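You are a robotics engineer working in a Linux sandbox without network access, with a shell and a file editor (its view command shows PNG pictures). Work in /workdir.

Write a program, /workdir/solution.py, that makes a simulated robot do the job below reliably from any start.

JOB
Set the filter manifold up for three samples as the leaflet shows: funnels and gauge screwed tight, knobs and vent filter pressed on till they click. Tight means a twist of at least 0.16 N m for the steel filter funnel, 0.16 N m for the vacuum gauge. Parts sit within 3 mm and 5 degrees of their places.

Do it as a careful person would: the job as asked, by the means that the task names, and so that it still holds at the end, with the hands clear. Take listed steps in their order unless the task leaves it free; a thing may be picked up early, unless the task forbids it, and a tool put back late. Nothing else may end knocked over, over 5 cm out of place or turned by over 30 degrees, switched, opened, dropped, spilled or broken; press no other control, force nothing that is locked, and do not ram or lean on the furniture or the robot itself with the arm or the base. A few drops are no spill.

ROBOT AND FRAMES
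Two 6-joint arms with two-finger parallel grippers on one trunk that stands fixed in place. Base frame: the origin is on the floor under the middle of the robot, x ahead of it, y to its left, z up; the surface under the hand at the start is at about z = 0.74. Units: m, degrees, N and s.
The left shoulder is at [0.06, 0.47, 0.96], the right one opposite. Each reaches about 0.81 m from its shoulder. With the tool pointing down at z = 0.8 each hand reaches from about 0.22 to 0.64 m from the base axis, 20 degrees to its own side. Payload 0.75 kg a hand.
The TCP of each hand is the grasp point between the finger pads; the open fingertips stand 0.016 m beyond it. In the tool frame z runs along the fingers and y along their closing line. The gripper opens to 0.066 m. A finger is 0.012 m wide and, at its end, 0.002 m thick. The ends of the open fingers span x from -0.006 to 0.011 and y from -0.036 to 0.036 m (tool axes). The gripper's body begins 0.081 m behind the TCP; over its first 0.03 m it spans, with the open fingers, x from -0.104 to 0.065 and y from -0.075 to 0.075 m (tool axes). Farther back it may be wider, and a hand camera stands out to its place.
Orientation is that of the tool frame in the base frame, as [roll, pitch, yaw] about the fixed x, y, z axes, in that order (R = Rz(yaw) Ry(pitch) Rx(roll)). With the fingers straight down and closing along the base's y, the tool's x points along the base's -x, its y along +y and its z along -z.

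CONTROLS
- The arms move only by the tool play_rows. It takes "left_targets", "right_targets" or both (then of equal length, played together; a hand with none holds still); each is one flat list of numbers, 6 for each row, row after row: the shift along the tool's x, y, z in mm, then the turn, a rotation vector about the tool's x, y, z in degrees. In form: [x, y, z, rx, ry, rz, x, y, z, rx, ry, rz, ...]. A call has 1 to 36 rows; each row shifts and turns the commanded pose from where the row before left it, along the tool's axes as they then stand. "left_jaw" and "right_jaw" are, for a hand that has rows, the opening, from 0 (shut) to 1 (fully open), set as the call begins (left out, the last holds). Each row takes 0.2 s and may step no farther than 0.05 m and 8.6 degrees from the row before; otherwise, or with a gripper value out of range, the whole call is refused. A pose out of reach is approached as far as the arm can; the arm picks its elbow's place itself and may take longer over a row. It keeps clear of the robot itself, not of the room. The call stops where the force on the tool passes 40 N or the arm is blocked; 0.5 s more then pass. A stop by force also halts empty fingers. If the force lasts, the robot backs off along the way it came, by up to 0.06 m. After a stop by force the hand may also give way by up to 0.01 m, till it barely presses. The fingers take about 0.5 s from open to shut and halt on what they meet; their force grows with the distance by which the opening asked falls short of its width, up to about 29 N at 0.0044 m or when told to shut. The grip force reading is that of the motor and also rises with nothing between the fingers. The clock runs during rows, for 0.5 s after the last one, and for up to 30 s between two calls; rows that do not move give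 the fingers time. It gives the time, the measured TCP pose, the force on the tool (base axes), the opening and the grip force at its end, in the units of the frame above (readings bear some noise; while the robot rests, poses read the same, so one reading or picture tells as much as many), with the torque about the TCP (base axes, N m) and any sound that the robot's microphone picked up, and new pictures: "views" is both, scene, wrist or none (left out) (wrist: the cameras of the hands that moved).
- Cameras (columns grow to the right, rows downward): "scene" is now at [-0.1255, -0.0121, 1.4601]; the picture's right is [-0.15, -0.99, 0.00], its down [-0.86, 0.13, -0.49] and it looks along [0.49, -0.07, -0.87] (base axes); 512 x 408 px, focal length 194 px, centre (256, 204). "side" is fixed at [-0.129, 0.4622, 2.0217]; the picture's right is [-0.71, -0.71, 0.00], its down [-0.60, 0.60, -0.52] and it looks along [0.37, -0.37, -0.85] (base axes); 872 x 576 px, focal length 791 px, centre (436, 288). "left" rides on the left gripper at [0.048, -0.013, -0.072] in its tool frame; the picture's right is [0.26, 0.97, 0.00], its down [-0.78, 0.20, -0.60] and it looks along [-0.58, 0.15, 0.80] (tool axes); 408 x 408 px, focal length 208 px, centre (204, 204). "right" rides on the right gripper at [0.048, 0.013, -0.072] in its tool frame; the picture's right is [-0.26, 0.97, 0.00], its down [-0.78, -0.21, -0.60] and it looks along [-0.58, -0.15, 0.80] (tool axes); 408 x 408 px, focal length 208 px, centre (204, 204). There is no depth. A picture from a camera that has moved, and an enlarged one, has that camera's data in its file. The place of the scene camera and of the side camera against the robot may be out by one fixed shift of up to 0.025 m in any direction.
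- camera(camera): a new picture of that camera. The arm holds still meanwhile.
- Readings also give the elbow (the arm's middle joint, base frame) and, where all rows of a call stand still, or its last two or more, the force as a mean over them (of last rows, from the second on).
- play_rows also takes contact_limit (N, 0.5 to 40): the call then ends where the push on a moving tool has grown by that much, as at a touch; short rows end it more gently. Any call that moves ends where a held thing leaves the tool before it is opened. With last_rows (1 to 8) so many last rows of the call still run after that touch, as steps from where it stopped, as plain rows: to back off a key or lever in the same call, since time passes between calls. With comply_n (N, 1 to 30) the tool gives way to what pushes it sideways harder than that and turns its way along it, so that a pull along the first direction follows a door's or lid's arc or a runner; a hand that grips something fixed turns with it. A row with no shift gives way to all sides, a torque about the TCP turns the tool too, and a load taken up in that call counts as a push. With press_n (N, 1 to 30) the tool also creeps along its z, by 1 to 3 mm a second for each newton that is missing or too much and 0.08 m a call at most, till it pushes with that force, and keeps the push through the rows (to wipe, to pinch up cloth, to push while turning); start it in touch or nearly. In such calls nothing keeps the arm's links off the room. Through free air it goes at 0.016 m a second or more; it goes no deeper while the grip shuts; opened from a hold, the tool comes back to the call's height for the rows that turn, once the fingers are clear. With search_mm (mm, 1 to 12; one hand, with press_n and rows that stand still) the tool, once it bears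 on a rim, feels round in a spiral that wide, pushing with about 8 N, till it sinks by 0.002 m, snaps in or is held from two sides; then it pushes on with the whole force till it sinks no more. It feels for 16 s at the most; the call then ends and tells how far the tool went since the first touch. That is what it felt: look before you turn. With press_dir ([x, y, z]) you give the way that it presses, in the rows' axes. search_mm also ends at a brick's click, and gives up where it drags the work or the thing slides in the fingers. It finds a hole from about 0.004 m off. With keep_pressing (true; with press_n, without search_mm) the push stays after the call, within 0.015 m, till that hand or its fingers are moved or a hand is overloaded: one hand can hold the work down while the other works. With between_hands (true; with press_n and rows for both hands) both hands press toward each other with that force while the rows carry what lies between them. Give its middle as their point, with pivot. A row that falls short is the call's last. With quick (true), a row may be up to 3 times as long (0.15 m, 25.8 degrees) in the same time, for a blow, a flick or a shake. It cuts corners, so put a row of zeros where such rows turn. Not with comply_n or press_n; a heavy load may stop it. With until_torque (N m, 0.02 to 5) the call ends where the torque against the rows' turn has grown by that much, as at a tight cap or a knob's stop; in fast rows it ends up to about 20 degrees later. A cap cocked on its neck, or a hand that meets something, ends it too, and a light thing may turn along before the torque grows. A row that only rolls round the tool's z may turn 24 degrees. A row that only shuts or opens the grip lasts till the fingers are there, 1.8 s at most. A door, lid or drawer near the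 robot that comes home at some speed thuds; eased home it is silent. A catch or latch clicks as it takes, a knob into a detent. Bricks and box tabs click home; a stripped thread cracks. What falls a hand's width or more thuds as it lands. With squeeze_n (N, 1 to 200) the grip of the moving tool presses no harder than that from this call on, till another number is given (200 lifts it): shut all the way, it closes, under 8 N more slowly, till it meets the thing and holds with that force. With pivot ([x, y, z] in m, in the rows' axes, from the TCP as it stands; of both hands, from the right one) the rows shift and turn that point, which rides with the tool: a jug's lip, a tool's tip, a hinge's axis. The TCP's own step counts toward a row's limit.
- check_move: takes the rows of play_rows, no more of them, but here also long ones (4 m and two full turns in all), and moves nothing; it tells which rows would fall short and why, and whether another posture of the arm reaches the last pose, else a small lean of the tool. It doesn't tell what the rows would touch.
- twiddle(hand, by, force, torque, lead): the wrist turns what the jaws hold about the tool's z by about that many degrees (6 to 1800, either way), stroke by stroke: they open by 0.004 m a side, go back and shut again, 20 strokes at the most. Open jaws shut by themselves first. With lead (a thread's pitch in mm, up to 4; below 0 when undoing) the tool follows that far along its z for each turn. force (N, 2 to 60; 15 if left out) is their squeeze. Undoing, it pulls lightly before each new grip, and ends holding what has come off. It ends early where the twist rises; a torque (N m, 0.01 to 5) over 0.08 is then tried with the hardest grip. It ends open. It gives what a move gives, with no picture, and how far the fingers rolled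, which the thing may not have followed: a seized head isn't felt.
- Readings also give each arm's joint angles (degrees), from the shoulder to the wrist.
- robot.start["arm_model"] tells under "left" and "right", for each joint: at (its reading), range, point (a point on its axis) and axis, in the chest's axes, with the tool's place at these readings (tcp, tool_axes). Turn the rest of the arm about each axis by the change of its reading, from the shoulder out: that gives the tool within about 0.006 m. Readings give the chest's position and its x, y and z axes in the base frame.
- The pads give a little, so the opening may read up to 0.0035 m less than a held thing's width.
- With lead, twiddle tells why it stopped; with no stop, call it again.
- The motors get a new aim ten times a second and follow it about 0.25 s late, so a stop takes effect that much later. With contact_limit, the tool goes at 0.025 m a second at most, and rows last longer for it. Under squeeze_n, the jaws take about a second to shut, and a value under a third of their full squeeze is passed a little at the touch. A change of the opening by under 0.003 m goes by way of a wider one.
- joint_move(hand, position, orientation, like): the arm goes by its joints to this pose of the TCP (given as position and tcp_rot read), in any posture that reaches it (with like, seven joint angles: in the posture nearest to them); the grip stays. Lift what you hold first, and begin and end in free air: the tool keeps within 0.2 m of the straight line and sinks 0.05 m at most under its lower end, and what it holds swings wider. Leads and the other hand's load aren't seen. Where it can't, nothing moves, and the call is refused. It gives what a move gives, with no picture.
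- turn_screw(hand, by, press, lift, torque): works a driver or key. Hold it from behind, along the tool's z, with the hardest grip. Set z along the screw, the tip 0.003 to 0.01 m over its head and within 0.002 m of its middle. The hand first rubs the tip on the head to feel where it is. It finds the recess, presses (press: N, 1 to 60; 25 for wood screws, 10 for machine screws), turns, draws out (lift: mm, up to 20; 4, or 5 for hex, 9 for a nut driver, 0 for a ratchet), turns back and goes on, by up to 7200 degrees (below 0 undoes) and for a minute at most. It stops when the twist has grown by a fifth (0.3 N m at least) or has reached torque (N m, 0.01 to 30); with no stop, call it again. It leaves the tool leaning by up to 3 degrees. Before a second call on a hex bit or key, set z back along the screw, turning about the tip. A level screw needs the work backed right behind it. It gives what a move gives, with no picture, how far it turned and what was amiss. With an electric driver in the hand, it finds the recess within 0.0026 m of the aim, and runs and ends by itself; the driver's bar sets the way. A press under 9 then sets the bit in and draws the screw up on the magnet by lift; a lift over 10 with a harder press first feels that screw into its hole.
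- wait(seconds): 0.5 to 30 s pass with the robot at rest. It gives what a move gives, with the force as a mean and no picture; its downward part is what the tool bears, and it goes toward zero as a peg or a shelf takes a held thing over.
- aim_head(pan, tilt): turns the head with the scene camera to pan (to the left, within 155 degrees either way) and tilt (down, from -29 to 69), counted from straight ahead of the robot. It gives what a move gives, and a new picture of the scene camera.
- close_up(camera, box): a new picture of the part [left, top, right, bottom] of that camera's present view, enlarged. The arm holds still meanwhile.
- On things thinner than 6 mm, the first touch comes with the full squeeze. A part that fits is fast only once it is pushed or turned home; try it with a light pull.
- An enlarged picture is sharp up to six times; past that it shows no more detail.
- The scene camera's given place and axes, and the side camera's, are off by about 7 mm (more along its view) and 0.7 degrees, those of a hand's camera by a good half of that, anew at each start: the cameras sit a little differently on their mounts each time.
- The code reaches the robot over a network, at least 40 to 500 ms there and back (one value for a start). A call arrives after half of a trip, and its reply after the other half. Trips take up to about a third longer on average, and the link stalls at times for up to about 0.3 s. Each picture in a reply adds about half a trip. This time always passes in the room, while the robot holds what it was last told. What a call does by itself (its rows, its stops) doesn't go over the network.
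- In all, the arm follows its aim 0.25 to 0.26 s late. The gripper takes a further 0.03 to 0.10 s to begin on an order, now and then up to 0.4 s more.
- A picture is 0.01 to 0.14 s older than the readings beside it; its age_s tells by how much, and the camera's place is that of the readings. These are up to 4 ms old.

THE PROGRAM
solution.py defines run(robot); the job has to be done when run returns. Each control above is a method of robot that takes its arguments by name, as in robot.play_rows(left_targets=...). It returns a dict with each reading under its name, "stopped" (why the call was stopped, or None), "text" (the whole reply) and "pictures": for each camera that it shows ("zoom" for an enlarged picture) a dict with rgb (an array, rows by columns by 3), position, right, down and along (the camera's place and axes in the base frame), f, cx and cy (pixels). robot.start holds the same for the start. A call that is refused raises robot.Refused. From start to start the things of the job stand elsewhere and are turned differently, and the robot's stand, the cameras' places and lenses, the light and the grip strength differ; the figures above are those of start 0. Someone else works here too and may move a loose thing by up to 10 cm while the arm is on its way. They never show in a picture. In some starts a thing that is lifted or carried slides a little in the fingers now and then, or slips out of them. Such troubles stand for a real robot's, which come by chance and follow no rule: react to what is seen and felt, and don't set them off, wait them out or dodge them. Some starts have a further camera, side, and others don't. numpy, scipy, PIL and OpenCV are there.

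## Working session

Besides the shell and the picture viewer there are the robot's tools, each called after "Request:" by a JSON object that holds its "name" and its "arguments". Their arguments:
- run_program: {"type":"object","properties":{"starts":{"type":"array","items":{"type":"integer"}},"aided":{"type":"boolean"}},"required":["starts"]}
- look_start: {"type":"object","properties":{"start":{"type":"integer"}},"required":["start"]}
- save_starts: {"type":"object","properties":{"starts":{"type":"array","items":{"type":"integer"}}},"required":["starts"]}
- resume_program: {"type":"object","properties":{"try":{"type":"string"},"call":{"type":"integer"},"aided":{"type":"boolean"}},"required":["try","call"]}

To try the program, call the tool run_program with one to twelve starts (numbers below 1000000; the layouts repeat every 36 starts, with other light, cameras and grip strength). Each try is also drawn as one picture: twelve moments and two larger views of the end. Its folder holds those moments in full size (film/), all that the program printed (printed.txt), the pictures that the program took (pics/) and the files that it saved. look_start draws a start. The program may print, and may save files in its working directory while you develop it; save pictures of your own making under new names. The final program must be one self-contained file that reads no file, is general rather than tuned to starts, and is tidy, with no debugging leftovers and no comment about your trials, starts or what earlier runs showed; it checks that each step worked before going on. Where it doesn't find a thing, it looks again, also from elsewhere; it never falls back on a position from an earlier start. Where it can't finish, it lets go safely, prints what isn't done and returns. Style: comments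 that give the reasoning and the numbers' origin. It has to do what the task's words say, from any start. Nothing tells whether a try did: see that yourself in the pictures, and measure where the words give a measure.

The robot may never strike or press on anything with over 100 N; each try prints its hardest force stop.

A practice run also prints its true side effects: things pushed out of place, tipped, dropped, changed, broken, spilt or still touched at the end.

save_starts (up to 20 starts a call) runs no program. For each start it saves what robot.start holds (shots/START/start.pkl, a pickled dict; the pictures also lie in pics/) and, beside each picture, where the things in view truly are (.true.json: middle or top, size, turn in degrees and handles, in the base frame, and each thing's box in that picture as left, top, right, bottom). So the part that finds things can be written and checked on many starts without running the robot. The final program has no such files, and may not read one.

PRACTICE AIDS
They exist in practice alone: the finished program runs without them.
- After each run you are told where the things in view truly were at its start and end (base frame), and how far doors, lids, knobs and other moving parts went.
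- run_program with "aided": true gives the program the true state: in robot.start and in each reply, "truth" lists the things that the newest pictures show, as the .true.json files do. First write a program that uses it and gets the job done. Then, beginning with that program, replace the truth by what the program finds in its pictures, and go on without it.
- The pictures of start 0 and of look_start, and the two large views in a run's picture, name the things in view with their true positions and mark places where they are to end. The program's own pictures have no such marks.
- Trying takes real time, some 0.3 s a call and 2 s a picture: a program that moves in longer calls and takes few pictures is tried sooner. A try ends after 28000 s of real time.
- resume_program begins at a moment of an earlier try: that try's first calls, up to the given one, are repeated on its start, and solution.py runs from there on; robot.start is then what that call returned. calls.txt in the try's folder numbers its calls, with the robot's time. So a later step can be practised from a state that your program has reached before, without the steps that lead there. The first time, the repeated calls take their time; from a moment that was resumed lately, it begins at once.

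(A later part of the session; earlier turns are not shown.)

```bash
cd /workdir && cat src/60_bench.py src/65_plan.py
```

```text
# --------------------------------------------------------------------------
# What stands where
# --------------------------------------------------------------------------

class Trouble(Exception):
    """A step did not work; it may be tried again."""


class Part:
    def __init__(self, kind, T):
        self.kind, self.pose = kind, T


# pose: in the manifold's frame; entry: how far above it the part first meets
# what takes it; thread: how far above it the part rests before it is turned.
Seat = namedtuple("Seat", "kind pose entry thread")


def seats(kind, x, ys, z, entry, thread=0):
    return [Seat(kind, pose(np.array([x, y, z]) * MM), entry * MM, thread * MM) for y in ys]


# In the order of the leaflet's steps.
SEATS = (seats(KNOB, VALVE_X, STATIONS, VALVE_TOP, 9.5)
         + seats(GAUGE, 0, [PORT_Y], PORT_TOP, 10, 4) + seats(VENT, 0, [-PORT_Y], PORT_TOP, 8)
         + seats(SUPPORT, 0, STATIONS, DISC_TOP, 5.5)
         + seats(HOLDER, 0, STATIONS, DISC_TOP + 9, 4)
         + seats(RING, 0, STATIONS, DISC_TOP + 16, 4)
         + seats(FUNNEL, 0, STATIONS, DISC_TOP - 8, 35, 6)
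         + seats(LID, 0, STATIONS, DISC_TOP + 78, 6))


class Bench:
    """The table's contents, in the frame of the scene camera's first look."""

    def __init__(self, robot):
        self.robot = robot
        self.manifold = self.camera = self.overview = None
        self.loose, self.filled, self.walls = [], [], np.zeros((0, 2))
        self.unchecked = None  # the loose part that is on the next seat already

    def place(self, seat):
        return self.manifold @ seat.pose

    def assembly(self):
        """The manifold and what is on it, in its own frame."""
        return [(MANIFOLD, HERE)] + [(seat.kind.shape, seat.pose) for seat in self.filled]

    def fixed_things(self):
        return [(shape, self.manifold @ T) for shape, T in self.assembly()]

    def loose_things(self, but=None):
        return [(part.kind.shape, part.pose) for part in self.loose if part is not but]

    def close_up(self, corners):
        at = self.overview.project(apply(inv(self.overview.told), corners))
        box = np.r_[np.maximum(at.min(0), 0), np.minimum(at.max(0), self.overview.size)]
        return View(self.robot.close_up(camera="scene", box=box.astype(int).tolist())["pictures"]["zoom"])

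    def close_ups(self):
        """Six close-ups that cover the arms' reach."""
        return [self.close_up(list(product((x, x + 0.3), (y, y + 0.46), (TABLE, TABLE + 0.06))))
                for x in (0.15, 0.45) for y in (0.02, -0.44, -0.9)]

    def locate(self):
        """Finds the manifold, with the head turned anew for each further look."""
        for pan, tilt in ((-15, 55), (-25, 48), (-5, 62)):
            self.overview = View(self.robot.aim_head(pan=pan, tilt=tilt)["pictures"]["scene"])
            views = self.close_ups()
            if found := find_manifold(views, self.assembly()):
                self.manifold, self.camera = found
                found = self.sightings(views, self.camera)
                self.take_stock(found)
                self.walls = self.find_walls(views[3:])
                return found
        raise Trouble("the manifold is not in sight")

    def follow_manifold(self, views):
        """Finds the manifold anew if these close-ups no longer show it where it stood."""
        fits = [fit(view, self.assembly(), inv(self.camera) @ self.manifold, sliding(3, 1), tries=6) for view in views]
        if max(fits, key=lambda f: f.count).share < 0.5 and (found := find_manifold(views, self.assembly())):
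            self.manifold = levelled(self.camera @ inv(found[1]) @ found[0], TABLE)

    def wanted(self):
        """How many parts of each kind should be on the table."""
        return Counter(seat.kind for seat in SEATS[len(self.filled) + bool(self.unchecked):])

    def sightings(self, views, camera):
        return [s for view in views for s in sightings(view, camera, self.wanted(), self.fixed_things())]

    def take_stock(self, found):
        """Makes the best sightings the loose parts; tells which are not seen for sure."""
        best = best_sightings(found, self.wanted(), self.fixed_things(), 0.3)
        self.loose = [Part(s.kind, s.pose) for s in best] + ([self.unchecked] if self.unchecked else [])
        return self.wanted() - Counter(s.kind for s in best if s.score > 0.38)

    def find_walls(self, views):
        """The outlines, on the table, of the pale things at the back: leaflet, bottles, box."""
        points = [np.zeros((0, 3))]
        for view in views:
            pale = cv2.morphologyEx(np.uint8(view.rgb.min(2) > 150), cv2.MORPH_CLOSE, np.ones((7, 7)))
            for contour in cv2.findContours(pale, cv2.RETR_EXTERNAL, cv2.CHAIN_APPROX_NONE)[0]:
                if cv2.contourArea(contour) > 800:
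                    points.append([on_table(view, self.camera, pixel) for pixel in contour[::8, 0]])
        points = np.vstack(points)
        points = points[(points[:, 0] > self.manifold[0, 3] + 0.12) & (points[:, 0] < 0.92)]
        ours = hidden_by(self.fixed_things() + self.loose_things(), self.camera[:3, 3], points, 6 * MM)
        return np.unique((points[~ours, :2] / 0.01).round(), axis=0) * 0.01

    def posts(self, but=None):
        """All that is in the way, as upright cylinders: x, y, radius, top."""
        own = [(0, y, 16, 46) for y in range(-215, 200, 20)]
        own += [(x, y, 11, top) for y in (-195, 195) for x, top in zip(range(-60, 61, 20), (28, 44, 52, 52, 52, 44, 28))]
        own += [(0, y, 11, PORT_TOP + 10) for y in (-PORT_Y, PORT_Y)]
        own += [post for y in STATIONS for post in ((0, y, 24, DISC_TOP + 3), (VALVE_X, y, 12, VALVE_TOP + 10))]
        own = np.array(own) * MM
        tops, radii = [apply(self.manifold, own[:, [0, 1, 3]])], [own[:, 2]]
        parts = [Part(seat.kind, self.place(seat)) for seat in self.filled]
        for part in parts + [part for part in self.loose if part is not but]:
            tops.append([apply(part.pose, Z * part.kind.height)])
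            radii.append([part.kind.radius])
        tops.append(np.c_[self.walls, np.full(len(self.walls), TABLE + 0.27)])
        radii.append(np.full(len(self.walls), 5 * MM))
        tops = np.vstack(tops)
        return np.c_[tops[:, :2], np.concatenate(radii), tops[:, 2]]



# --------------------------------------------------------------------------
# Choosing grips and ways that touch nothing
# --------------------------------------------------------------------------

# The plate that the arms stand on ends so far ahead of a shoulder, beyond it and below it.
PLATE = (0.12, 0.13, 0.127)


def hand_points(opening):
    """Points on the hand's outside, in the tool frame, as side views of it show it."""
    points = []
    for z in np.linspace(16, -54, 8):
        back = (16 - z) / 70
        for x in np.linspace(-1 - 26 * back, 9 + 22 * back, 2 + int(3 * back)):
            points += [(x, side * (opening / MM / 2 + y), z) for side in (1, -1) for y in (6 * back, 2 + 27 * back)]
    rail, camera = ((-27, 27), (-76, 76), (-95, -58)), ((40, 68), (-25, 25), (-90, -62))
    bracket, wrist = ((-105, -45), (-30, 30), (-125, -81)), ((-38, 38), (-38, 38), (-225, -125))
    for box in (rail, camera, bracket, wrist):
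        grid = np.array(list(product(*[np.linspace(a, b, 2 + (b - a) // 25) for a, b in box])))
        points += [p for p in grid if any(value in ends for value, ends in zip(p, box))]
    return np.array(points) * MM


def bulk(kind, held):
    """Points on a held part, in the tool frame."""
    return apply(held, np.vstack([circle(kind.radius, z, 10) for z in (0, kind.height / 2, kind.height)]))


def plate_gap(arm, cloud):
    return ((cloud - arm.shoulder - arm.errors[:3]) * (1, arm.sign, 1) - np.array(PLATE) * (1, 1, -1)).max(1).min()


def clearance(arm, q, points, posts):
    """The least gap between the things around and the forearm or these points of the tool."""
    tool = arm.true_pose(q)
    elbow = arm.shoulder + arm.errors[:3] + turn(Z, q[0]) @ turn(Y, q[1]) @ UPPER_ARM
    forearm = np.linspace(apply(tool, -Z * HAND), elbow, 12) - Z * 0.035
    cloud = np.vstack([apply(tool, points), forearm])
    # Only the fingers may come near the table.
    gaps = [cloud[:len(points)][points[:, 2] < -0.05, 2].min() - TABLE, plate_gap(arm, cloud), 0.05]
    low, high = cloud.min(0) - 0.08, cloud.max(0) + 0.08
    posts = posts[np.all((posts[:, :2] > low[:2]) & (posts[:, :2] < high[:2]), axis=1) & (posts[:, 3] > low[2] + 0.03)]
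    if len(posts):
        gaps.append(np.maximum(cdist(cloud[:, :2], posts[:, :2]) - posts[:, 2], cloud[:, 2:] - posts[:, 3]).min())
    return min(gaps)


def grip_pose(kind, tilt):
    """A part in the tool frame, gripped with the tool tilted about its closing line."""
    # Flat parts lie in the middle of the fingertips, screwed ones on the wrist's axis.
    point = np.array([0.5, 0, 2] if kind.fixing == "screwed" else [4, 0, 13]) * MM
    R = turn(Y, -tilt) @ DOWN
    tips = (np.array([(-1, 0, 16), (9, 0, 16)]) * MM - point) @ R.T
    return inv(pose(Z * (kind.tip - tips[:, 2].min()) - R @ point, R))


def open_for(kind):
    return min(0.066, kind.width + 0.016)


def tool_for(place, yaw, held):
    """The tool's pose when the part that it holds is at a place, turned by yaw about its axis."""
    return place @ pose(rotation=turn(Z, yaw)) @ inv(held)


# A tilted tool reaches farther. Below zero, the camera is on its upper side.
TILTS = (0, 12, 22, 30, 37, 48, 60, -22, -33)
Grip = namedtuple("Grip", "cost arm tilt yaw")


def cheapest(options):
    return min(options, key=lambda option: option[0], default=None)


def grips(arms, kind, place, posts, rise, tilts=TILTS):
    """All ways in which a hand can come down from so high on a part at this place."""
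    points = hand_points(open_for(kind))
    posts = posts[norm(posts[:, :2] - place[:2, 3], axis=1) > 5 * MM]
    found = []
    for arm, tilt in product(arms, tilts):
        held = grip_pose(kind, tilt)
        for yaw in range(-180, 180, 15):
            tool = tool_for(place, yaw, held)
            q = arm.joints(tool)
            if in_range(q) and in_range(high := arm.joints(raised(tool, rise))):
                gap = min(clearance(arm, q, points, posts), plate_gap(arm, apply(raised(tool, rise), points)) + 5 * MM)
                if gap > 3 * MM:
                    # A nearly straight elbow leaves no reach for corrections.
                    stretch = max(0, 40 - min(q[2], high[2])) / 7
                    cost = 0.04 / min(gap, 0.025) + stretch + (q[5] / 150) ** 4 + (tilt / 22) ** 2
                    found.append(Grip(cost, arm, tilt, yaw))
    return found


def transfers(takes, puts):
    """(cost, take, put) for each arm and tilt that can do both."""
    found = []
    for way in {g[1:3] for g in takes} & {g[1:3] for g in puts}:
        take, put = [cheapest(g for g in some if g[1:3] == way) for some in (takes, puts)]
        found.append((take.cost + put.cost, take, put))
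    return found


def stroke(found, grip):
    """The lowest and the highest yaw to which the hand can turn from this grip."""
    yaws = {g.yaw % 360 for g in found if g[1:3] == grip[1:3]}
    return [next((yaw for yaw in range(grip.yaw, grip.yaw + 23 * step, step) if (yaw + step) % 360 not in yaws), grip.yaw)
            for step in (-15, 15)]


def lifted(arm, q, height):
    """The joints on the way up to a height: straight, but drawn in as far as the
    reach demands and leaning away from the edge of the plate."""
    tool, path = arm.true_pose(q), []
    inward = unit((arm.shoulder - tool[:3, 3]) * (1, 1, 0))
    count = 1 + int(max(0, height - tool[2, 3]) / 0.01)
    for z in np.linspace(tool[2, 3], max(height, tool[2, 3]), count + 1)[1:]:
        if z > TABLE + 0.05 and plate_gap(arm, tool[None, :3, 3]) < 0.045:
            tool[0, 3] += z - tool[2, 3]
        tool[2, 3] = z
        while arm.joints(tool)[2] < min(q[2], 32) - 0.5:
            tool[:3, 3] += inward * 0.5 * MM
        # Of the roll's two readings beyond a half turn, the one that goes on from here.
        path.append(np.clip(q + (arm.joints(tool) - q + 180) % 360 - 180, *JOINT_RANGE))
    return path


def route(arm, goal, opening, posts):
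    """Up, across and down to the goal joints, no higher than it takes to clear all by 25 mm."""
    points = hand_points(max(opening, arm.opening))
    if arm.load:
        points = np.vstack([points, bulk(arm.load.kind, arm.held)])
    # A wall beside either end can't be got away from by rising.
    walls = posts[posts[:, 3] > TABLE + 0.25]
    wanted = min(0.025, *[max(clearance(arm, q, points, walls) - 2 * MM, 8 * MM) for q in (arm.q, goal)])
    best = (-np.inf, None)
    for height in max(arm.tool[2, 3] + 0.025, arm.true_pose(goal)[2, 3]) + np.arange(0, 0.2, 0.015):
        up, down = lifted(arm, arm.q, height), lifted(arm, goal, height)
        across = down[-1] - up[-1]
        shares = np.linspace(0, 1, 5 + int(abs(across)[:3].max() / 2.5 + abs(across[5]) / 12))[:, None]
        # With the arm drawn in on the way, it passes in front of what is too tall to cross.
        for drawn_in in (0, 15, 30):
            bow = np.sin(np.pi * shares) * drawn_in * (0, -1, 1.5, 0, -0.5, 0)
            middle = np.clip(up[-1] + shares * across + bow, *JOINT_RANGE)
            gap = min(clearance(arm, q, points, posts) for q in middle)
            if gap > best[0] + MM or gap >= wanted:
                best = (gap, [*up, *middle[1:-1], *down[::-1], goal])
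            if gap >= wanted:
                return best[1]
    return best[1]
```

```bash
cd /workdir && cat src/70_job.py src/90_run.py
```

```text
# --------------------------------------------------------------------------
# Handling the parts
# --------------------------------------------------------------------------

class Job:
    def __init__(self, robot):
        self.robot = robot
        self.bench = Bench(robot)
        self.left, self.right = self.arms = Arm(robot, "left"), Arm(robot, "right")
        self.tried, self.failed = [], []  # the grips of this attempt at a seat, and of earlier ones

    def assemble(self):
        self.prepare()
        for seat in SEATS:
            self.failed = []
            for attempt in range(7):
                self.tried = []
                try:
                    if attempt:
                        self.survey(seat)
                    self.install(seat)
                    break
                except (Trouble, self.robot.Refused) as trouble:
                    print(f"Setback: {trouble}.")
                    self.failed += self.tried
                    self.clear_hands()
            else:
                raise Trouble(f"the {seat.kind.name} could not be fitted")

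    def prepare(self):
        for arm in self.arms:
            arm.set_aim(self.parked(arm))
        found = self.bench.locate()
        self.calibrate(self.left, (-0.1, 0.27, 0.2), -75)
        self.calibrate(self.right, (-0.08, -0.08, 0.18), 45)
        self.sweep(found)

    def clear_hands(self):
        """Puts down what the hands still hold, and parks them."""
        for arm, _ in product(self.arms, range(2)):
            try:
                if arm.load:
                    self.put_aside(arm)
                self.park(arm)
            except (Trouble, self.robot.Refused) as trouble:
                print(f"Setback: {trouble}.")

    @staticmethod
    def parked(arm):
        """Drawn in and turned aside, out of the scene camera's view of the table."""
        return np.array([8 if arm.side == "left" else -45, -18, 121, 0, 77, 0])

    def park(self, arm):
        if norm(arm.q - self.parked(arm)) > 5:
            self.travel(arm, self.parked(arm))

    def travel(self, arm, goal, opening=None):
        other = self.left if arm is self.right else self.right
        if other.q[0] * other.sign < -12 and goal[0] * arm.sign < -12:
            self.park(other)
        arm.follow(route(arm, goal, opening or 0, self.bench.posts()), opening=opening)

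    def calibrate(self, arm, place, yaw):
        first = View(self.robot.start["pictures"][arm.side])
        for shift, more in ((0, 0), (0.04, 25), (-0.02, -25)):
            lookout = pose(place + (X - Z) * shift, turn(Z, yaw + more) @ DOWN)
            self.travel(arm, arm.joints(self.bench.manifold @ lookout), 0.066)
            view = arm.view()
            with suppress(Trouble):
                if arm.find_camera(first) or arm.find_camera(view):
                    return self.sight_manifold(arm, view, 200)
        raise Trouble(f"the {arm.side} camera does not show the fingers and the manifold")

    def survey(self, seat):
        bench = self.bench
        views = bench.close_ups()
        bench.follow_manifold(views)
        expected, bench.unchecked = bool(bench.unchecked), None
        found = bench.sightings(views, bench.camera)
        if seat.kind in bench.take_stock(found):
            _, arm, tilt, yaw = cheapest(self.puts(seat))
            above = raised(bench.place(seat), seat.entry + seat.kind.height - seat.kind.tip + 0.02)
            self.travel(arm, arm.joints(tool_for(above, yaw, grip_pose(seat.kind, tilt))), open_for(seat.kind))
            self.sight_seat(arm, seat, expected)
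        self.sweep(found)

    def sweep(self, found):
        """Looks with the hands for what the scene camera doesn't show, first under the plate's edge."""
        for x, y in ((0.26, -0.68), (0.26, -0.38), (0.26, -0.1), (0.26, 0.2), (0.46, 0.15), (0.46, -0.25), (0.46, -0.65)):
            if not self.bench.take_stock(found):
                return
            arm = self.left if y > 0 else self.right
            self.travel(arm, arm.joints(pose((x, y, TABLE + 0.21) + arm.errors[:3], DOWN)), 0.066)
            found = found + self.bench.sightings([arm.view()], arm.camera)
        self.bench.take_stock(found)

    def sight_manifold(self, arm, view, tries=30, shaken=False):
        bench = self.bench
        for doubt in (sliding(3, 1) if shaken else sliding(0.3, 0.05), sliding(12, 4)):
            f = arm.sight(view, bench.assembly(), bench.manifold, doubt, bench.loose_things(), tries)
            if f.share > 0.42:
                bench.manifold = levelled(arm.learn(f, bench.manifold, doubt), TABLE)
                return
            tries = 200
        raise Trouble(f"the {arm.side} camera does not show the manifold")

    def sight_part(self, arm, part, tries=30):
        view, doubt = arm.view(), sliding(5)
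        others = self.bench.fixed_things() + self.bench.loose_things(but=part)
        f = arm.sight(view, [(part.kind.shape, HERE)], part.pose, doubt, others, tries)
        if f.share < 0.45:
            raise Trouble(f"the {part.kind.name} is not where it was")
        part.pose = arm.learn(f, part.pose, doubt)

    def sight_load(self, arm, view):
        """Finds how the load sits in the fingers; if it has slid, by a wider search."""
        kind = arm.load.kind
        pads = pose(apply(inv(arm.held), Z * 0.01))

        def look(held, mm, degrees, tries):
            cov = spread(np.array(mm), np.array(degrees), pads)
            return fit(view, [(kind.shape, HERE)], inv(arm.mount) @ held, cov, arm.screens([])[:1], tries)

        f = look(arm.held, (1.5, 0.4, 1.5), (1, 3, 0.3), 12)
        if f.share < 0.55 or f.surprise > 2:
            f = max(f, look(arm.held @ pose(-6 * MM * Z), (3, 0.4, 7), (1, 6, 0.3), 90), key=lambda f: f.share)
        if f.share < 0.4 or arm.opening < kind.width / 2:
            raise Trouble(f"the {kind.name} has slipped")
        arm.held = arm.mount @ f.T

    def pick(self, part, grip):
        arm, kind = grip.arm, part.kind
        self.tried.append(grip)
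        clear = kind.height - kind.tip

        def grasp(height):
            return raised(tool_for(part.pose, grip.yaw, grip_pose(kind, grip.tilt)), height)

        self.travel(arm, arm.joints(grasp(clear + 0.02)), open_for(kind))
        self.sight_part(arm, part)
        arm.follow(arm.line(grasp(clear + 0.008)) + arm.line(grasp(0.004), grasp(clear + 0.008)))
        self.sight_part(arm, part, 6)
        arm.steer(grasp(0), (1.5, 1))
        arm.held = inv(arm.tool) @ tool_for(part.pose, grip.yaw, HERE)
        arm.held[1, 3] = 0
        arm.jaws(0)
        if not arm.grips(kind):
            arm.jaws(open_for(kind))
            raise Trouble(f"the fingers missed the {kind.name}")
        arm.load, arm.grip = part, grip
        self.bench.loose.remove(part)

    def best_view(self, arm, seat, puts):
        """Of the grips at a seat, the one from which the camera sees the manifold best.
        The tube's flanks don't count, as they say nothing about places along it."""
        bench, view = self.bench, View(self.robot.start["pictures"][arm.side])
        found = []
        for grip in puts:
            if grip[1:3] == arm.grip[1:3]:
                T = inv(tool_for(raised(seat.pose, seat.entry), grip.yaw, arm.held) @ arm.mount)
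                points, ways = outline(view, bench.assembly(), T, arm.screens([]), 8)
                worth = np.sum((0.15 / apply(T, points[abs(ways[:, 1]) < 0.999])[:, 2]) ** 2)
                found.append(grip._replace(cost=grip.cost + 25 / np.sqrt(worth + 1)))
        return cheapest(found)

    def lower(self, arm, seat, yaw):
        """Lines the load up over its seat by sight and lets it down."""
        def goal(height):
            return tool_for(raised(self.bench.place(seat), height), yaw, arm.held)

        def look():
            view = arm.view()
            self.sight_load(arm, view)
            self.sight_manifold(arm, view)

        self.travel(arm, arm.joints(goal(seat.entry + 0.022)))
        for _ in range(3):
            look()
            arm.move(goal(seat.entry + 0.005))
            look()
            arm.steer(goal(seat.entry + 0.0015), (0.9, 2))
            if seat.entry - seat.thread > 0.015:
                arm.steer(goal(seat.thread + 0.005), (1, 2.5), free=False)
            if seat.kind.fixing == "laid":
                arm.steer(goal(0), (0.8, 1.2), free=False)
            else:
                arm.move(goal(seat.thread - 0.002), free=False)
            if self.offset(arm, seat)[2] > seat.thread + 0.0015:
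                arm.press(5, 6)
            if self.offset(arm, seat)[2] < seat.thread + 0.002:
                return
            arm.move(goal(seat.entry + 0.012), free=False)
        raise Trouble(f"the {seat.kind.name} does not go onto its seat")

    def press_home(self, arm, seat):
        """The microphone can miss the click; then a light pull tells whether the part is fast."""
        for newtons in (9, 13, 16):
            arm.press(newtons, 5)
            if arm.click == "snap":
                return
            home = arm.tool
            arm.move(raised(home, 0.004), free=False)
            if arm.tool[2, 3] < home[2, 3] + 0.0015:
                arm.relax()
                arm.heard = ""
                return
            arm.move(home, free=False)
        raise Trouble(f"the {seat.kind.name} does not click home")

    def screw_home(self, arm, seat, grip, begun):
        """Turns about the thread's own axis, so that a tilted hand can do it too."""
        kind, axis = seat.kind, self.bench.place(seat)
        last, first = stroke(grips([arm], kind, axis, self.bench.posts(), seat.thread + 0.005, [grip.tilt]), grip)
        yaw, whole = grip.yaw, 360 * kind.turns
        to_go = whole * np.clip(self.offset(arm, seat)[2] / seat.thread, 0, 1) if begun else whole

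        def at(angle, to_go, lower=0):
            return tool_for(raised(axis, seat.thread * max(to_go, 0) / whole - lower), angle, arm.held)

        def turn_by(degrees, **options):
            steps = np.linspace(0, degrees, 2 + int(degrees / 7.1))[1:]
            aims, _ = arm.leads([arm.joints(at(yaw - step, to_go - step, 2 * MM)) for step in steps])
            arm.rows(aims[1:], **options)
            return -np.degrees(to_step(inv(at(yaw, 0) @ arm.held) @ arm.tool @ arm.held)[5])

        arm.jaws(0, 18)
        firm = 0
        for _ in range(300):
            if yaw - last < 7:
                arm.jaws(open_for(kind))
                arm.held = grip_pose(kind, grip.tilt)
                arm.follow([arm.joints(at(angle, to_go)) for angle in np.linspace(yaw, first, 60)])
                yaw = first
                arm.jaws(0, 18)
            if to_go < -720 or not arm.grips(kind):
                break
            if begun or firm or to_go < 40 or arm.reply["stopped"]:
                turned = turn_by(7)
            else:
                turned = turn_by(min(yaw - last, to_go - 28, 160), until_torque=0.25)
            yaw, to_go = yaw - turned, to_go - turned
            walked = norm(self.offset(arm, seat)[:2]) > 4 * MM
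            firm = firm + 1 if arm.twist > 0.25 or firm and (walked or to_go < 40) else 0
            if firm >= 2 and (walked or arm.twist > 0.45) or firm >= 5 and arm.twist > 0.25:
                arm.relax()
                return
        raise Trouble(f"the {kind.name} does not get tight")

    def sight_seat(self, arm, seat, expected):
        """Looks whether a part is on this seat, and how; it becomes the unchecked one."""
        bench, kind, view = self.bench, seat.kind, arm.view()
        part = Part(kind, bench.place(seat))
        bench.loose.append(part)
        self.sight_manifold(arm, view, shaken=kind.fixing == "screwed")

        def look(height, cov, tries):
            guess = inv(arm.camera) @ raised(bench.place(seat), height)
            return fit(view, [(kind.shape, HERE)], guess, cov, arm.screens([]), tries)

        f, perched = look(0, spread(1.5, 2), 6), look(4 * MM, spread(3, 5), 60)
        if perched.share > f.share + 0.1:
            f = perched
        if f.share > 0.35 if expected else f.share > 0.45 and (paint_share(view, kind, f.T, arm.screens([])) or 0) > 0.3:
            part.pose, bench.unchecked = arm.camera @ f.T, part
        else:
            bench.loose.remove(part)

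    def inspect(self, arm, seat):
        bench, kind = self.bench, seat.kind
        if not bench.unchecked:
            raise Trouble(f"the {kind.name} is not seen on its seat")
        off, middle = inv(bench.place(seat)) @ bench.unchecked.pose, Z * kind.height / 2
        if norm(apply(off, middle) - middle) > 3 * MM or lean(off) > 5:
            raise Trouble(f"the {kind.name} does not sit right")
        if kind.fixing == "pressed" and arm.click == "pop":
            raise Trouble(f"the {kind.name} has popped loose")
        bench.loose.remove(bench.unchecked)
        bench.filled.append(seat)
        bench.unchecked = None

    def install(self, seat):
        kind, begun = seat.kind, False
        if self.bench.unchecked:
            grip = cheapest(self.puts(seat))
            self.pick(self.bench.unchecked, grip)
            self.bench.unchecked = None
            begun = kind.fixing != "laid" and self.offset(grip.arm, seat)[2] < seat.thread + 0.003
        else:
            grip = self.fetch(seat)
            self.tried.append(grip)
        arm = grip.arm
        arm.heard = ""
        if not begun:
            self.lower(arm, seat, grip.yaw)
        try:
            if kind.fixing == "pressed":
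                self.press_home(arm, seat)
            if kind.fixing == "screwed":
                self.screw_home(arm, seat, grip, begun)
        finally:
            self.let_go(arm)
            self.sight_seat(arm, seat, True)
        self.inspect(arm, seat)

    def offset(self, arm, seat):
        return (inv(self.bench.place(seat)) @ arm.tool @ arm.held)[:3, 3]

    def takes(self, part):
        return self.varied(grips(self.arms, part.kind, part.pose, self.bench.posts(but=part), 0.04))

    def varied(self, options):
        """Makes grips like those that failed dearer, so that the next attempt has another view."""
        def likeness(grip):
            return sum(old.arm is grip.arm and abs((old.yaw - grip.yaw + 180) % 360 - 180) < 40 for old in self.failed)

        return [grip._replace(cost=grip.cost + 0.7 * likeness(grip)) for grip in options]

    def puts(self, seat):
        bench, kind = self.bench, seat.kind
        puts = grips(self.arms, kind, bench.place(seat), bench.posts(but=bench.unchecked), seat.entry + 0.02)
        if not puts:
            raise Trouble(f"no hand can reach the seat of the {kind.name}")
        puts = [g._replace(cost=g.cost + (g.tilt / 20) ** 2) for g in self.varied(puts)]
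        if kind.fixing == "screwed":
            puts = [g._replace(cost=g.cost + (g.tilt / 15) ** 2 + 60 / (g.yaw - last + 15) + 300 / (first - last + 1))
                    for g in puts for last, first in [stroke(puts, g)]]
        return puts

    def relay(self, part, takes, puts):
        """The best free spot of the table by way of which the part gets to its
        seat, as (cost, take, put, spot)."""
        bench, kind = self.bench, part.kind
        posts = bench.posts(but=part)
        spots = apply(bench.manifold, list(product(np.arange(-0.2, 0.16, 0.01), np.arange(-0.45, 0.45, 0.01), [0])))
        spots = spots[spots[:, 0] > self.right.shoulder[0] + self.right.errors[0] + PLATE[0] + 0.065]
        room = (cdist(spots[:, :2], posts[:, :2]) - posts[:, 2]).min(1) - kind.radius
        reach = [norm(spots[:, :2] - arm.shoulder[:2], axis=1) for arm in (cheapest(takes).arm, cheapest(puts).arm)]
        worth = np.minimum(room, 0.05) - np.maximum(reach[1] - 0.54, 0) - 0.1 * abs(reach[0] - 0.5)
        worth -= np.maximum(reach[0] - 0.56 - HAND * np.sin(np.radians(abs(cheapest(takes).tilt))), 0) / 2
        worth[room < 0.015] = -np.inf
        found = []
        while len(found) < 3 and np.isfinite(worth.max()):
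            spot = spots[worth.argmax()]
            worth[norm(spots - spot, axis=1) < 0.06] = -np.inf
            there = grips(self.arms, kind, pose(spot), posts, 0.04)
            first, second = cheapest(transfers(takes, there)), cheapest(transfers(there, puts))
            if first and second:
                found.append((first[0] + second[0], *first[1:], pose(spot)))
        return cheapest(found)

    def plan(self, kind, puts):
        """Which part to take, and how: (cost, take, put, spot, part). With a
        spot, it is to be put down there for the other hand or a better grip."""
        found = []
        for part in self.bench.loose:
            if part.kind is kind and (takes := self.takes(part)):
                found += [(*way, None, part) for way in transfers(takes, puts)]
                if not found or cheapest(found)[0] > cheapest(takes).cost + cheapest(puts).cost + 3.2:
                    if way := self.relay(part, takes, puts):
                        found.append((*way, part))
        if not found:
            raise Trouble(f"no {kind.name} is in sight and in reach")
        return cheapest(found)

    def put_down(self, arm, spot, yaw):
        part = arm.load
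        self.travel(arm, arm.joints(tool_for(raised(spot, 0.022), yaw, arm.held)))
        self.sight_load(arm, arm.view())
        arm.move(tool_for(raised(spot, -0.002), yaw, arm.held), free=False)
        self.let_go(arm)
        part.pose = spot
        self.bench.loose.append(part)

    def put_aside(self, arm):
        """Lets a load down on a free spot by touch, since it may have slid by any amount."""
        try:
            arm.relax()
            if arm.opening > arm.load.kind.width / 2 and (way := self.relay(arm.load, [arm.grip], [arm.grip])):
                _, _, put, spot = way
                self.travel(arm, arm.joints(tool_for(raised(spot, 0.022), put.yaw, arm.held)))
                arm.press(3, 10)
        finally:
            self.let_go(arm)

    def let_go(self, arm):
        kind = arm.load.kind
        arm.jaws(open_for(kind))
        arm.load = None
        arm.follow(lifted(arm, arm.q, arm.tool[2, 3] + kind.height - kind.tip + 0.015), free=False)

    def fetch(self, seat):
        puts = self.puts(seat)
        for _ in range(3):
            _, take, put, spot, part = self.plan(seat.kind, puts)
            self.pick(part, take)
            if spot is None:
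                return self.best_view(take.arm, seat, self.puts(seat))
            self.put_down(take.arm, spot, put.yaw)
        raise Trouble(f"the {seat.kind.name} does not get within reach")


def run(robot):
    job = Job(robot)
    try:
        job.assemble()
    except Exception as trouble:  # whatever it is, the hands must still let go safely
        print(f"Giving up: {trouble}.")
    job.clear_hands()
    missing = Counter(seat.kind.name for seat in SEATS[len(job.bench.filled):])
    if missing:
        print("Not fitted:", ", ".join(f"{count} x {name}" for name, count in missing.items()))
    else:
        print("The manifold is set up for three samples.")
```

```bash
cd /workdir && cat dev/harness.py dev/e8.py dev/e9.py dev/t28.py dev/sub.py dev/t20.py dev/lib.py; cat build.sh s.sh p.sh
```

```text
import pickle,traceback,time as _time,sys
np.set_printoptions(precision=1,suppress=True,linewidth=200)
U=np.array([1e3,1e3,1e3,57.3,57.3,57.3]);I=np.eye(4)
LOG=[];DATA=[]
class Spy:
    def __init__(s,robot): s._r=robot;s.start=robot.start;s.Refused=robot.Refused;s.n=0;s.t=0;s.truth=None
    def __getattr__(s,name):
        if name.startswith('_'): raise AttributeError(name)
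        def call(**kw):
            r=getattr(s._r,name)(**kw);s.n+=1;s.t=r.get('t',s.t);s.truth=r.get('truth')
            LOG.append((name,kw,{k:v for k,v in r.items() if k!='pictures'}))
            odd=[l for l in r['text'].split('\n') if not l.startswith(('t:','left_','right_','chest','head','right joints','left joints'))]
            if name not in('camera','close_up','aim_head') and (odd or r['stopped']): print('   #%d t=%.0f %s:'%(s.n,s.t,name),r['stopped'] and 'STOP','|'.join(odd)[:400])
            return r
        return call
_run=run
def run(robot):
    global SPY
    SPY=Spy(robot);t0=_time.time()
    try: experiment(SPY)
    except BaseException: print('CRASH');traceback.print_exc(file=sys.stdout)
    print('real',round(_time.time()-t0),'cpu',round(_time.process_time()),'robot',SPY.t,'calls',SPY.n)
    pickle.dump((LOG,DATA),open('log.pkl','wb'))
    print('\n'*3000)
def short(k): return 'vent' if k is VENT else k.name.split()[-1]
_fit=fit
def fit(view,things,guess,cov,screens=(),tries=0):
    f=_fit(view,things,guess,cov,screens,tries)
    who=sys._getframe(1).f_code.co_name
    if who in('sightings','find_manifold'): return f
    if who=='sight': who=sys._getframe(2).f_code.co_name
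    if who=='look' and sys._getframe(2).f_code.co_name=='sight_seat': who='inspect' if tries<10 else 'perched'
    name=next((short(k) for k in KINDS if k.shape is things[0][0]),'')
    d=to_step(inv(guess)@f.T)*U
    print('   #%d fit %s %s sh %.2f n %d sur %.1f'%(SPY.n,who,name,f.share,f.count,f.surprise),d.round(1))
    DATA.append(('fit',SPY.n,who,name,guess,cov,tuple(f)))
    if not hasattr(view,'im'): view.im=cv2.resize(view.rgb[:,:,::-1],None,fx=2,fy=2,interpolation=cv2.INTER_CUBIC);view.k=0;view.n=SPY.n
    p,w=outline(view,things,f.T,screens)
    if len(p):
        at,n=view.trace(f.T,p,w)
        for a,k in zip(at,view.edge_offsets(at,n,2)): cv2.circle(view.im,tuple(np.rint(((a+.5)*2-.5)*16).astype(int)),16,(0,255,0) if abs(k)<.8 else (255,0,255),-1,cv2.LINE_8,4)
    view.k+=1;cv2.putText(view.im,'%s %s %.2f'%(who,name,f.share),(150,30*view.k),0,.9,(0,255,255),2)
    cv2.imwrite('f%04d.jpg'%view.n,view.im)
    return f
def say(job,arm,tag,seat=None):
    r=arm.reply;s=arm.side
    print('#%d t=%.0f %s'%(SPY.n,SPY.t,tag),'off %s lean %.1f'%(job.offset(arm,seat)*1e3,lean(arm.tool@arm.held)) if seat else arm.tool[:3,3]*1e3,'w %.1f g %.0f'%(arm.opening*1e3,r[s+'_grasp_force']),'F',r[s+'_wrist_force'],'tw %.2f'%arm.twist)
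def true_near(p,n=1):
    for t in sorted(SPY.truth or [],key=lambda t:norm(t['centre']-p))[:n]: print('   TRUE',t['name'],t['centre'],'tilt',t['tilt'],'yaw',t['yaw'],t['foot_top_z'])
def after(cls,name,fn):
    old=getattr(cls,name)
    def new(*a,**k):
        r=old(*a,**k);fn(r,*a,**k);return r
    setattr(cls,name,new)
def save(job,name):
    b=job.bench;S=SEATS
    pickle.dump(dict(arms=[{k:v for k,v in a.__dict__.items() if k not in('robot','reply','load','grip')}|dict(load=a.load and KINDS.index(a.load.kind)) for a in job.arms],
      bench={k:v for k,v in b.__dict__.items() if k not in('robot','loose','filled','overview','unchecked')},ov={k:getattr(b.overview,k) for k in('f','centre','size','told')},
      loose=[(KINDS.index(p.kind),p.pose) for p in b.loose],filled=[next(i for i,s in enumerate(S) if s.kind is f.kind and np.allclose(s.pose[:2],f.pose[:2])) for f in b.filled]),open(name+'.pkl','wb'))
def restore(robot,blob):
    import base64,zlib
    d=pickle.loads(zlib.decompress(base64.b64decode(blob)));job=Job(robot);S=SEATS
    for a,s in zip(job.arms,d['arms']):
        a.__dict__.update(s);a.load=None if s['load'] is None else Part(KINDS[s['load']],I)
    b=job.bench;b.__dict__.update(d['bench']);b.overview=View.__new__(View);b.overview.__dict__.update(d['ov'])
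    b.loose=[Part(KINDS[k],T) for k,T in d['loose']];b.filled=[S[i] for i in d['filled']]
    return job
after(Job,'plan',lambda r,job,kind,puts:print('#%d t=%.0f PLAN %s cost %.1f %s%d yaw %d->%d'%(SPY.n,SPY.t,short(kind),r[0],r[1].arm.side[0].upper(),r[1].tilt,r[1].yaw,r[2].yaw),r[4].pose[:2,3]*1e3,'' if r[3] is None else 'via %s'%(r[3][:2,3]*1e3)))
after(Job,'lower',lambda r,job,arm,seat,yaw:say(job,arm,'LOWERED '+short(seat.kind),seat))
after(Job,'press_home',lambda r,job,arm,seat:say(job,arm,'PRESSED '+arm.heard,seat))
after(Job,'best_view',lambda r,*a:print('   PLAN view yaw %d cost %.1f'%(r.yaw,r.cost)))
after(Bench,'take_stock',lambda r,*a:r and print('#%d missing'%SPY.n,[short(k) for k in r.elements()]))
after(Job,'screw_home',lambda r,job,arm,seat,grip,begun:say(job,arm,'SCREWED',seat))

def before(cls,name,fn):
    old=getattr(cls,name)
    def new(*a,**k):
        fn(*a,**k);return old(*a,**k)
    setattr(cls,name,new)
def _clear(job):
    e=sys.exc_info()[1]
    if e: print('#%d t=%.0f CLEAR'%(SPY.n,SPY.t),[(a.side[0],(a.tool[:3,3]*1e3).round().tolist(),round(a.opening*1e3,1)) for a in job.arms if a.load])
before(Job,'clear_hands',_clear)
def _tilted(*a):
    SPY.camera(camera='scene')
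    for t in SPY.truth or []:
        if t['tilt']>4: print('   TILTED',t['name'],t['centre'],t['tilt'])
before(Job,'survey',_tilted)
before(Job,'install',lambda job,seat:save(job,'s%04d'%SPY.n))
_asm=Job.assemble
def _assemble(job):
    try: _asm(job)
    except Trouble: raise
    except Exception: print('CRASH');traceback.print_exc(file=sys.stdout);raise
Job.assemble=_assemble
_paint=paint_share
def paint_share(view,kind,T,screens):
    r=_paint(view,kind,T,screens)
    if sys._getframe(1).f_code.co_name=='sight_seat': print('   fit paint',short(kind),r);DATA.append(('paint',SPY.n,short(kind),r))
    return r
def experiment(robot):
    _run(robot);_tilted()
def experiment(robot):
    # data for the finder: parts lying tipped over or let go from a small height
    job=Job(robot);job.prepare();b=job.bench
    rng=np.random.default_rng(int(abs(robot.start['left_position'][0])*1e4))
    for kind in (GAUGE,VENT,KNOB,FUNNEL,LID,RING,HOLDER,SUPPORT):
        try:
            opts=[(g.cost,g,p) for p in b.loose if p.kind is kind for g in [cheapest(job.takes(p))] if g]
            _,g,p=cheapest(opts);job.pick(p,g);arm=g.arm
            _,_,put,spot=job.relay(p,[g],[g])
            h=rng.uniform(.04,.13)
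            T=tool_for(raised(spot,h),put.yaw,arm.held)
            job.travel(arm,lifted(arm,arm.joints(raised(T,.02-h)),T[2,3])[-1])
            q=arm.aim.copy();d=np.array([-3.*arm.sign*-1,0,0,0,0,0])
            arm.rows([q-d*.5,q-d,q-d*1.5,q-d*1.5])
            arm.rows([q-d*.5,q+d*.5,q+d*1.5,q+d*2],open_for(kind));arm.load=None
            p.pose=spot;b.loose.append(p)
            print('LET GO',short(kind),'%.0f'%(h*1e3),spot[:2,3]*1e3,arm.reply.get('heard'))
        except Trouble as e:
            print('T',e);job.clear_hands();b.take_stock(b.sightings(b.close_ups(),b.camera))
    job.clear_hands();_tilted()
    found=b.sightings(b.close_ups(),b.camera);b.take_stock(found);save(job,'send')
from lib import *
np.set_printoptions(precision=0)
ims=[]
for d,kinds in (('017_start45',[FUNNEL]),('017_start53',[FUNNEL]),('016_start38',[GAUGE,VENT,KNOB,SUPPORT,LID])):
    d='/workdir/runs/'+d
    S=pickle.load(open(sorted(glob.glob(d+'/s*.pkl'))[-1],'rb'));b=Bench(None);b.__dict__.update(S['bench']);b.filled=[SEATS[i] for i in S['filled']]
    views=[View(pic(f)) for f in sorted(glob.glob(d+'/pics/*zoom.png'))[-6:]]
    found=[s for v in views for s in standing(v,b.camera,b.wanted(),b.fixed_things())]
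    best=best_sightings(found,b.wanted(),b.fixed_things(),.3)
    print(d[-7:],[round(float(s.score),2) for s in best])
    known=b.fixed_things()+[(s.kind.shape,s.pose) for s in best if s.score>.55]
    for k in kinds:
        t=time.time();F=[s for v in views for s in fallen(v,b.camera,[k],known)]
        F.sort(key=lambda s:-s.score);out=[]
        for s in F:
            if all(norm(s.pose[:3,3]-o.pose[:3,3])>.015 for o in out): out.append(s)
        print(' ',k.name,len(F),'%.1fs'%(time.time()-t),[(round(float(s.score),2),(apply(s.pose,k.middle)*1e3).astype(int).tolist(),int(lean(s.pose))) for s in out[:4]])
        for s in out[:2]:
            T=inv(s.camera)@s.pose;im=draw(s.view,[([(k.shape,HERE)],T,[])]);ims.append(cv2.getRectSubPix(im,(400,400),tuple(2*s.view.project(apply(T,k.middle)))))
mont(ims[:6],3,'/tmp/a.png',330)
def sub(f,*pairs):
    f='/workdir/'+f;s=open(f).read()
    for a,b in pairs:
        if isinstance(a,tuple):
            i=s.index(a[0]);j=s.index(a[1],i) if a[1] else len(s);s=s[:i]+b+s[j:];continue
        assert a in s,(f,a)
        s=s.replace(a,b)
    open(f,'w').write(s)
from lib import *
np.set_printoptions(precision=2)
for d in sorted(glob.glob('/workdir/runs/%s_*'%sys.argv[1])):
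    LOG,DATA=pickle.load(open(d+'/log.pkl','rb'))
    ins=[x[1] for x in DATA if x[0]=='fit' and x[2]=='inspect' and x[3]=='funnel']
    looks=[x[1] for x in DATA if x[0]=='fit' and x[2]=='look' and x[3]=='funnel']
    for n in ins:
        m=max(k for k in looks if k<n)
        side=LOG[n-1][1]['camera']
        p=[r for _,_,r in LOG[:m] if side+'_position' in r][-1][side+'_position']
        def tr(k):
            c=[t for t in LOG[k-1][2].get('truth') or [] if 'filter funnel' in t['name'] and np.linalg.norm(np.array(t['centre'][:2])-p[:2])<.04]
            return c[0] if c else None
        a,b=tr(m),tr(n)
        tw=[(len(kw[side+'_targets'])//6,r[side+'_ft_torque'][2],'S' if r['stopped'] else '') for nme,kw,r in LOG[m:n] if nme=='play_rows' and side+'_jaw' not in kw][-5:-1]
        print(d[-7:],side[0],a and b and ((a['yaw']-b['yaw']+180)%360-180,b['centre'],b['foot_top_z']),' '.join('%d:%.2f%s'%t for t in tw))
print(b or a)
import os
os.environ['OMP_NUM_THREADS']=os.environ['OPENBLAS_NUM_THREADS']='1'
import glob,pickle,sys,os,time,json
for _f in sorted(glob.glob('/workdir/src/[0-8]*.py')): exec(compile(open(_f).read(),_f,'exec'))
sys.path.insert(0,'/workdir/dev')
from mont import mont
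np.set_printoptions(precision=4,suppress=True,linewidth=200)
def draw(view,items,sc=2,im=None):
    """items: (things,T,screens)"""
    if im is None: im=cv2.resize(view.rgb[:,:,::-1],None,fx=sc,fy=sc,interpolation=cv2.INTER_CUBIC)
    for things,T,screens in items:
        p,w=outline(view,things,T,screens)
        if not len(p): continue
        at,n=view.trace(T,p,w);m=view.edge_offsets(at,n,2)
        for a,k in zip(at,m):
            cv2.circle(im,tuple(np.rint(((a+.5)*sc-.5)*16).astype(int)),10,(0,255,0) if abs(k)<.8 else (255,0,255),-1,cv2.LINE_8,4)
    return im
I=np.eye(4)

def tcp(r,side): return pose(r[side+'_position'],Rotation.from_euler('xyz',r[side+'_tcp_rot'],degrees=True).as_matrix())
U=np.array([1e3,1e3,1e3,57.3,57.3,57.3])
def pics(d,LOG):
    fs=[f for f in sorted(glob.glob(d+'/pics/*.png'),key=lambda f:int(os.path.basename(f).split('_')[0])) if not os.path.basename(f).startswith('000')]
    ns=[i+1 for i,(n,kw,r) in enumerate(LOG) if n in('camera','close_up','aim_head')]
    if len(fs)!=len(ns): print('pics',len(fs),len(ns))
    return dict(zip(ns,fs))
def pic(f):
    j=json.load(open(f[:-4]+'.json'));j['rgb']=cv2.imread(f)[:,:,::-1].copy();return j
#!/bin/bash
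# ./build.sh dev/eX.py  -> experiment ; ./build.sh -> final
cd /workdir
if [ -n "$1" ]; then cat src/*.py dev/harness.py "$@" > solution.py; else cat src/*.py > solution.py; fi
python -c "import ast;ast.parse(open('solution.py').read())" && (python -m pyflakes solution.py 2>/dev/null; true)
#!/bin/bash
# summary of a batch
for d in /workdir/runs/$1_*; do echo "=== $(basename $d)"; grep -v '^$' $d/printed.txt | tr -s ' ' | sed 's/\[ /[/g' | grep -Ev "fit |PLAN|LOWERED|PRESSED|SCREWED|TIGHT\? True|heard: snap$|${3:-zzzz}" | cut -c1-${2:-230} | head -${4:-25}; done
#!/bin/bash
d=$(ls -d /workdir/runs/${1:-*}* | head -1); grep -v '^$' $d/printed.txt | tr -s ' ' | sed 's/\[ /[/g' | cut -c1-${2:-330}
```

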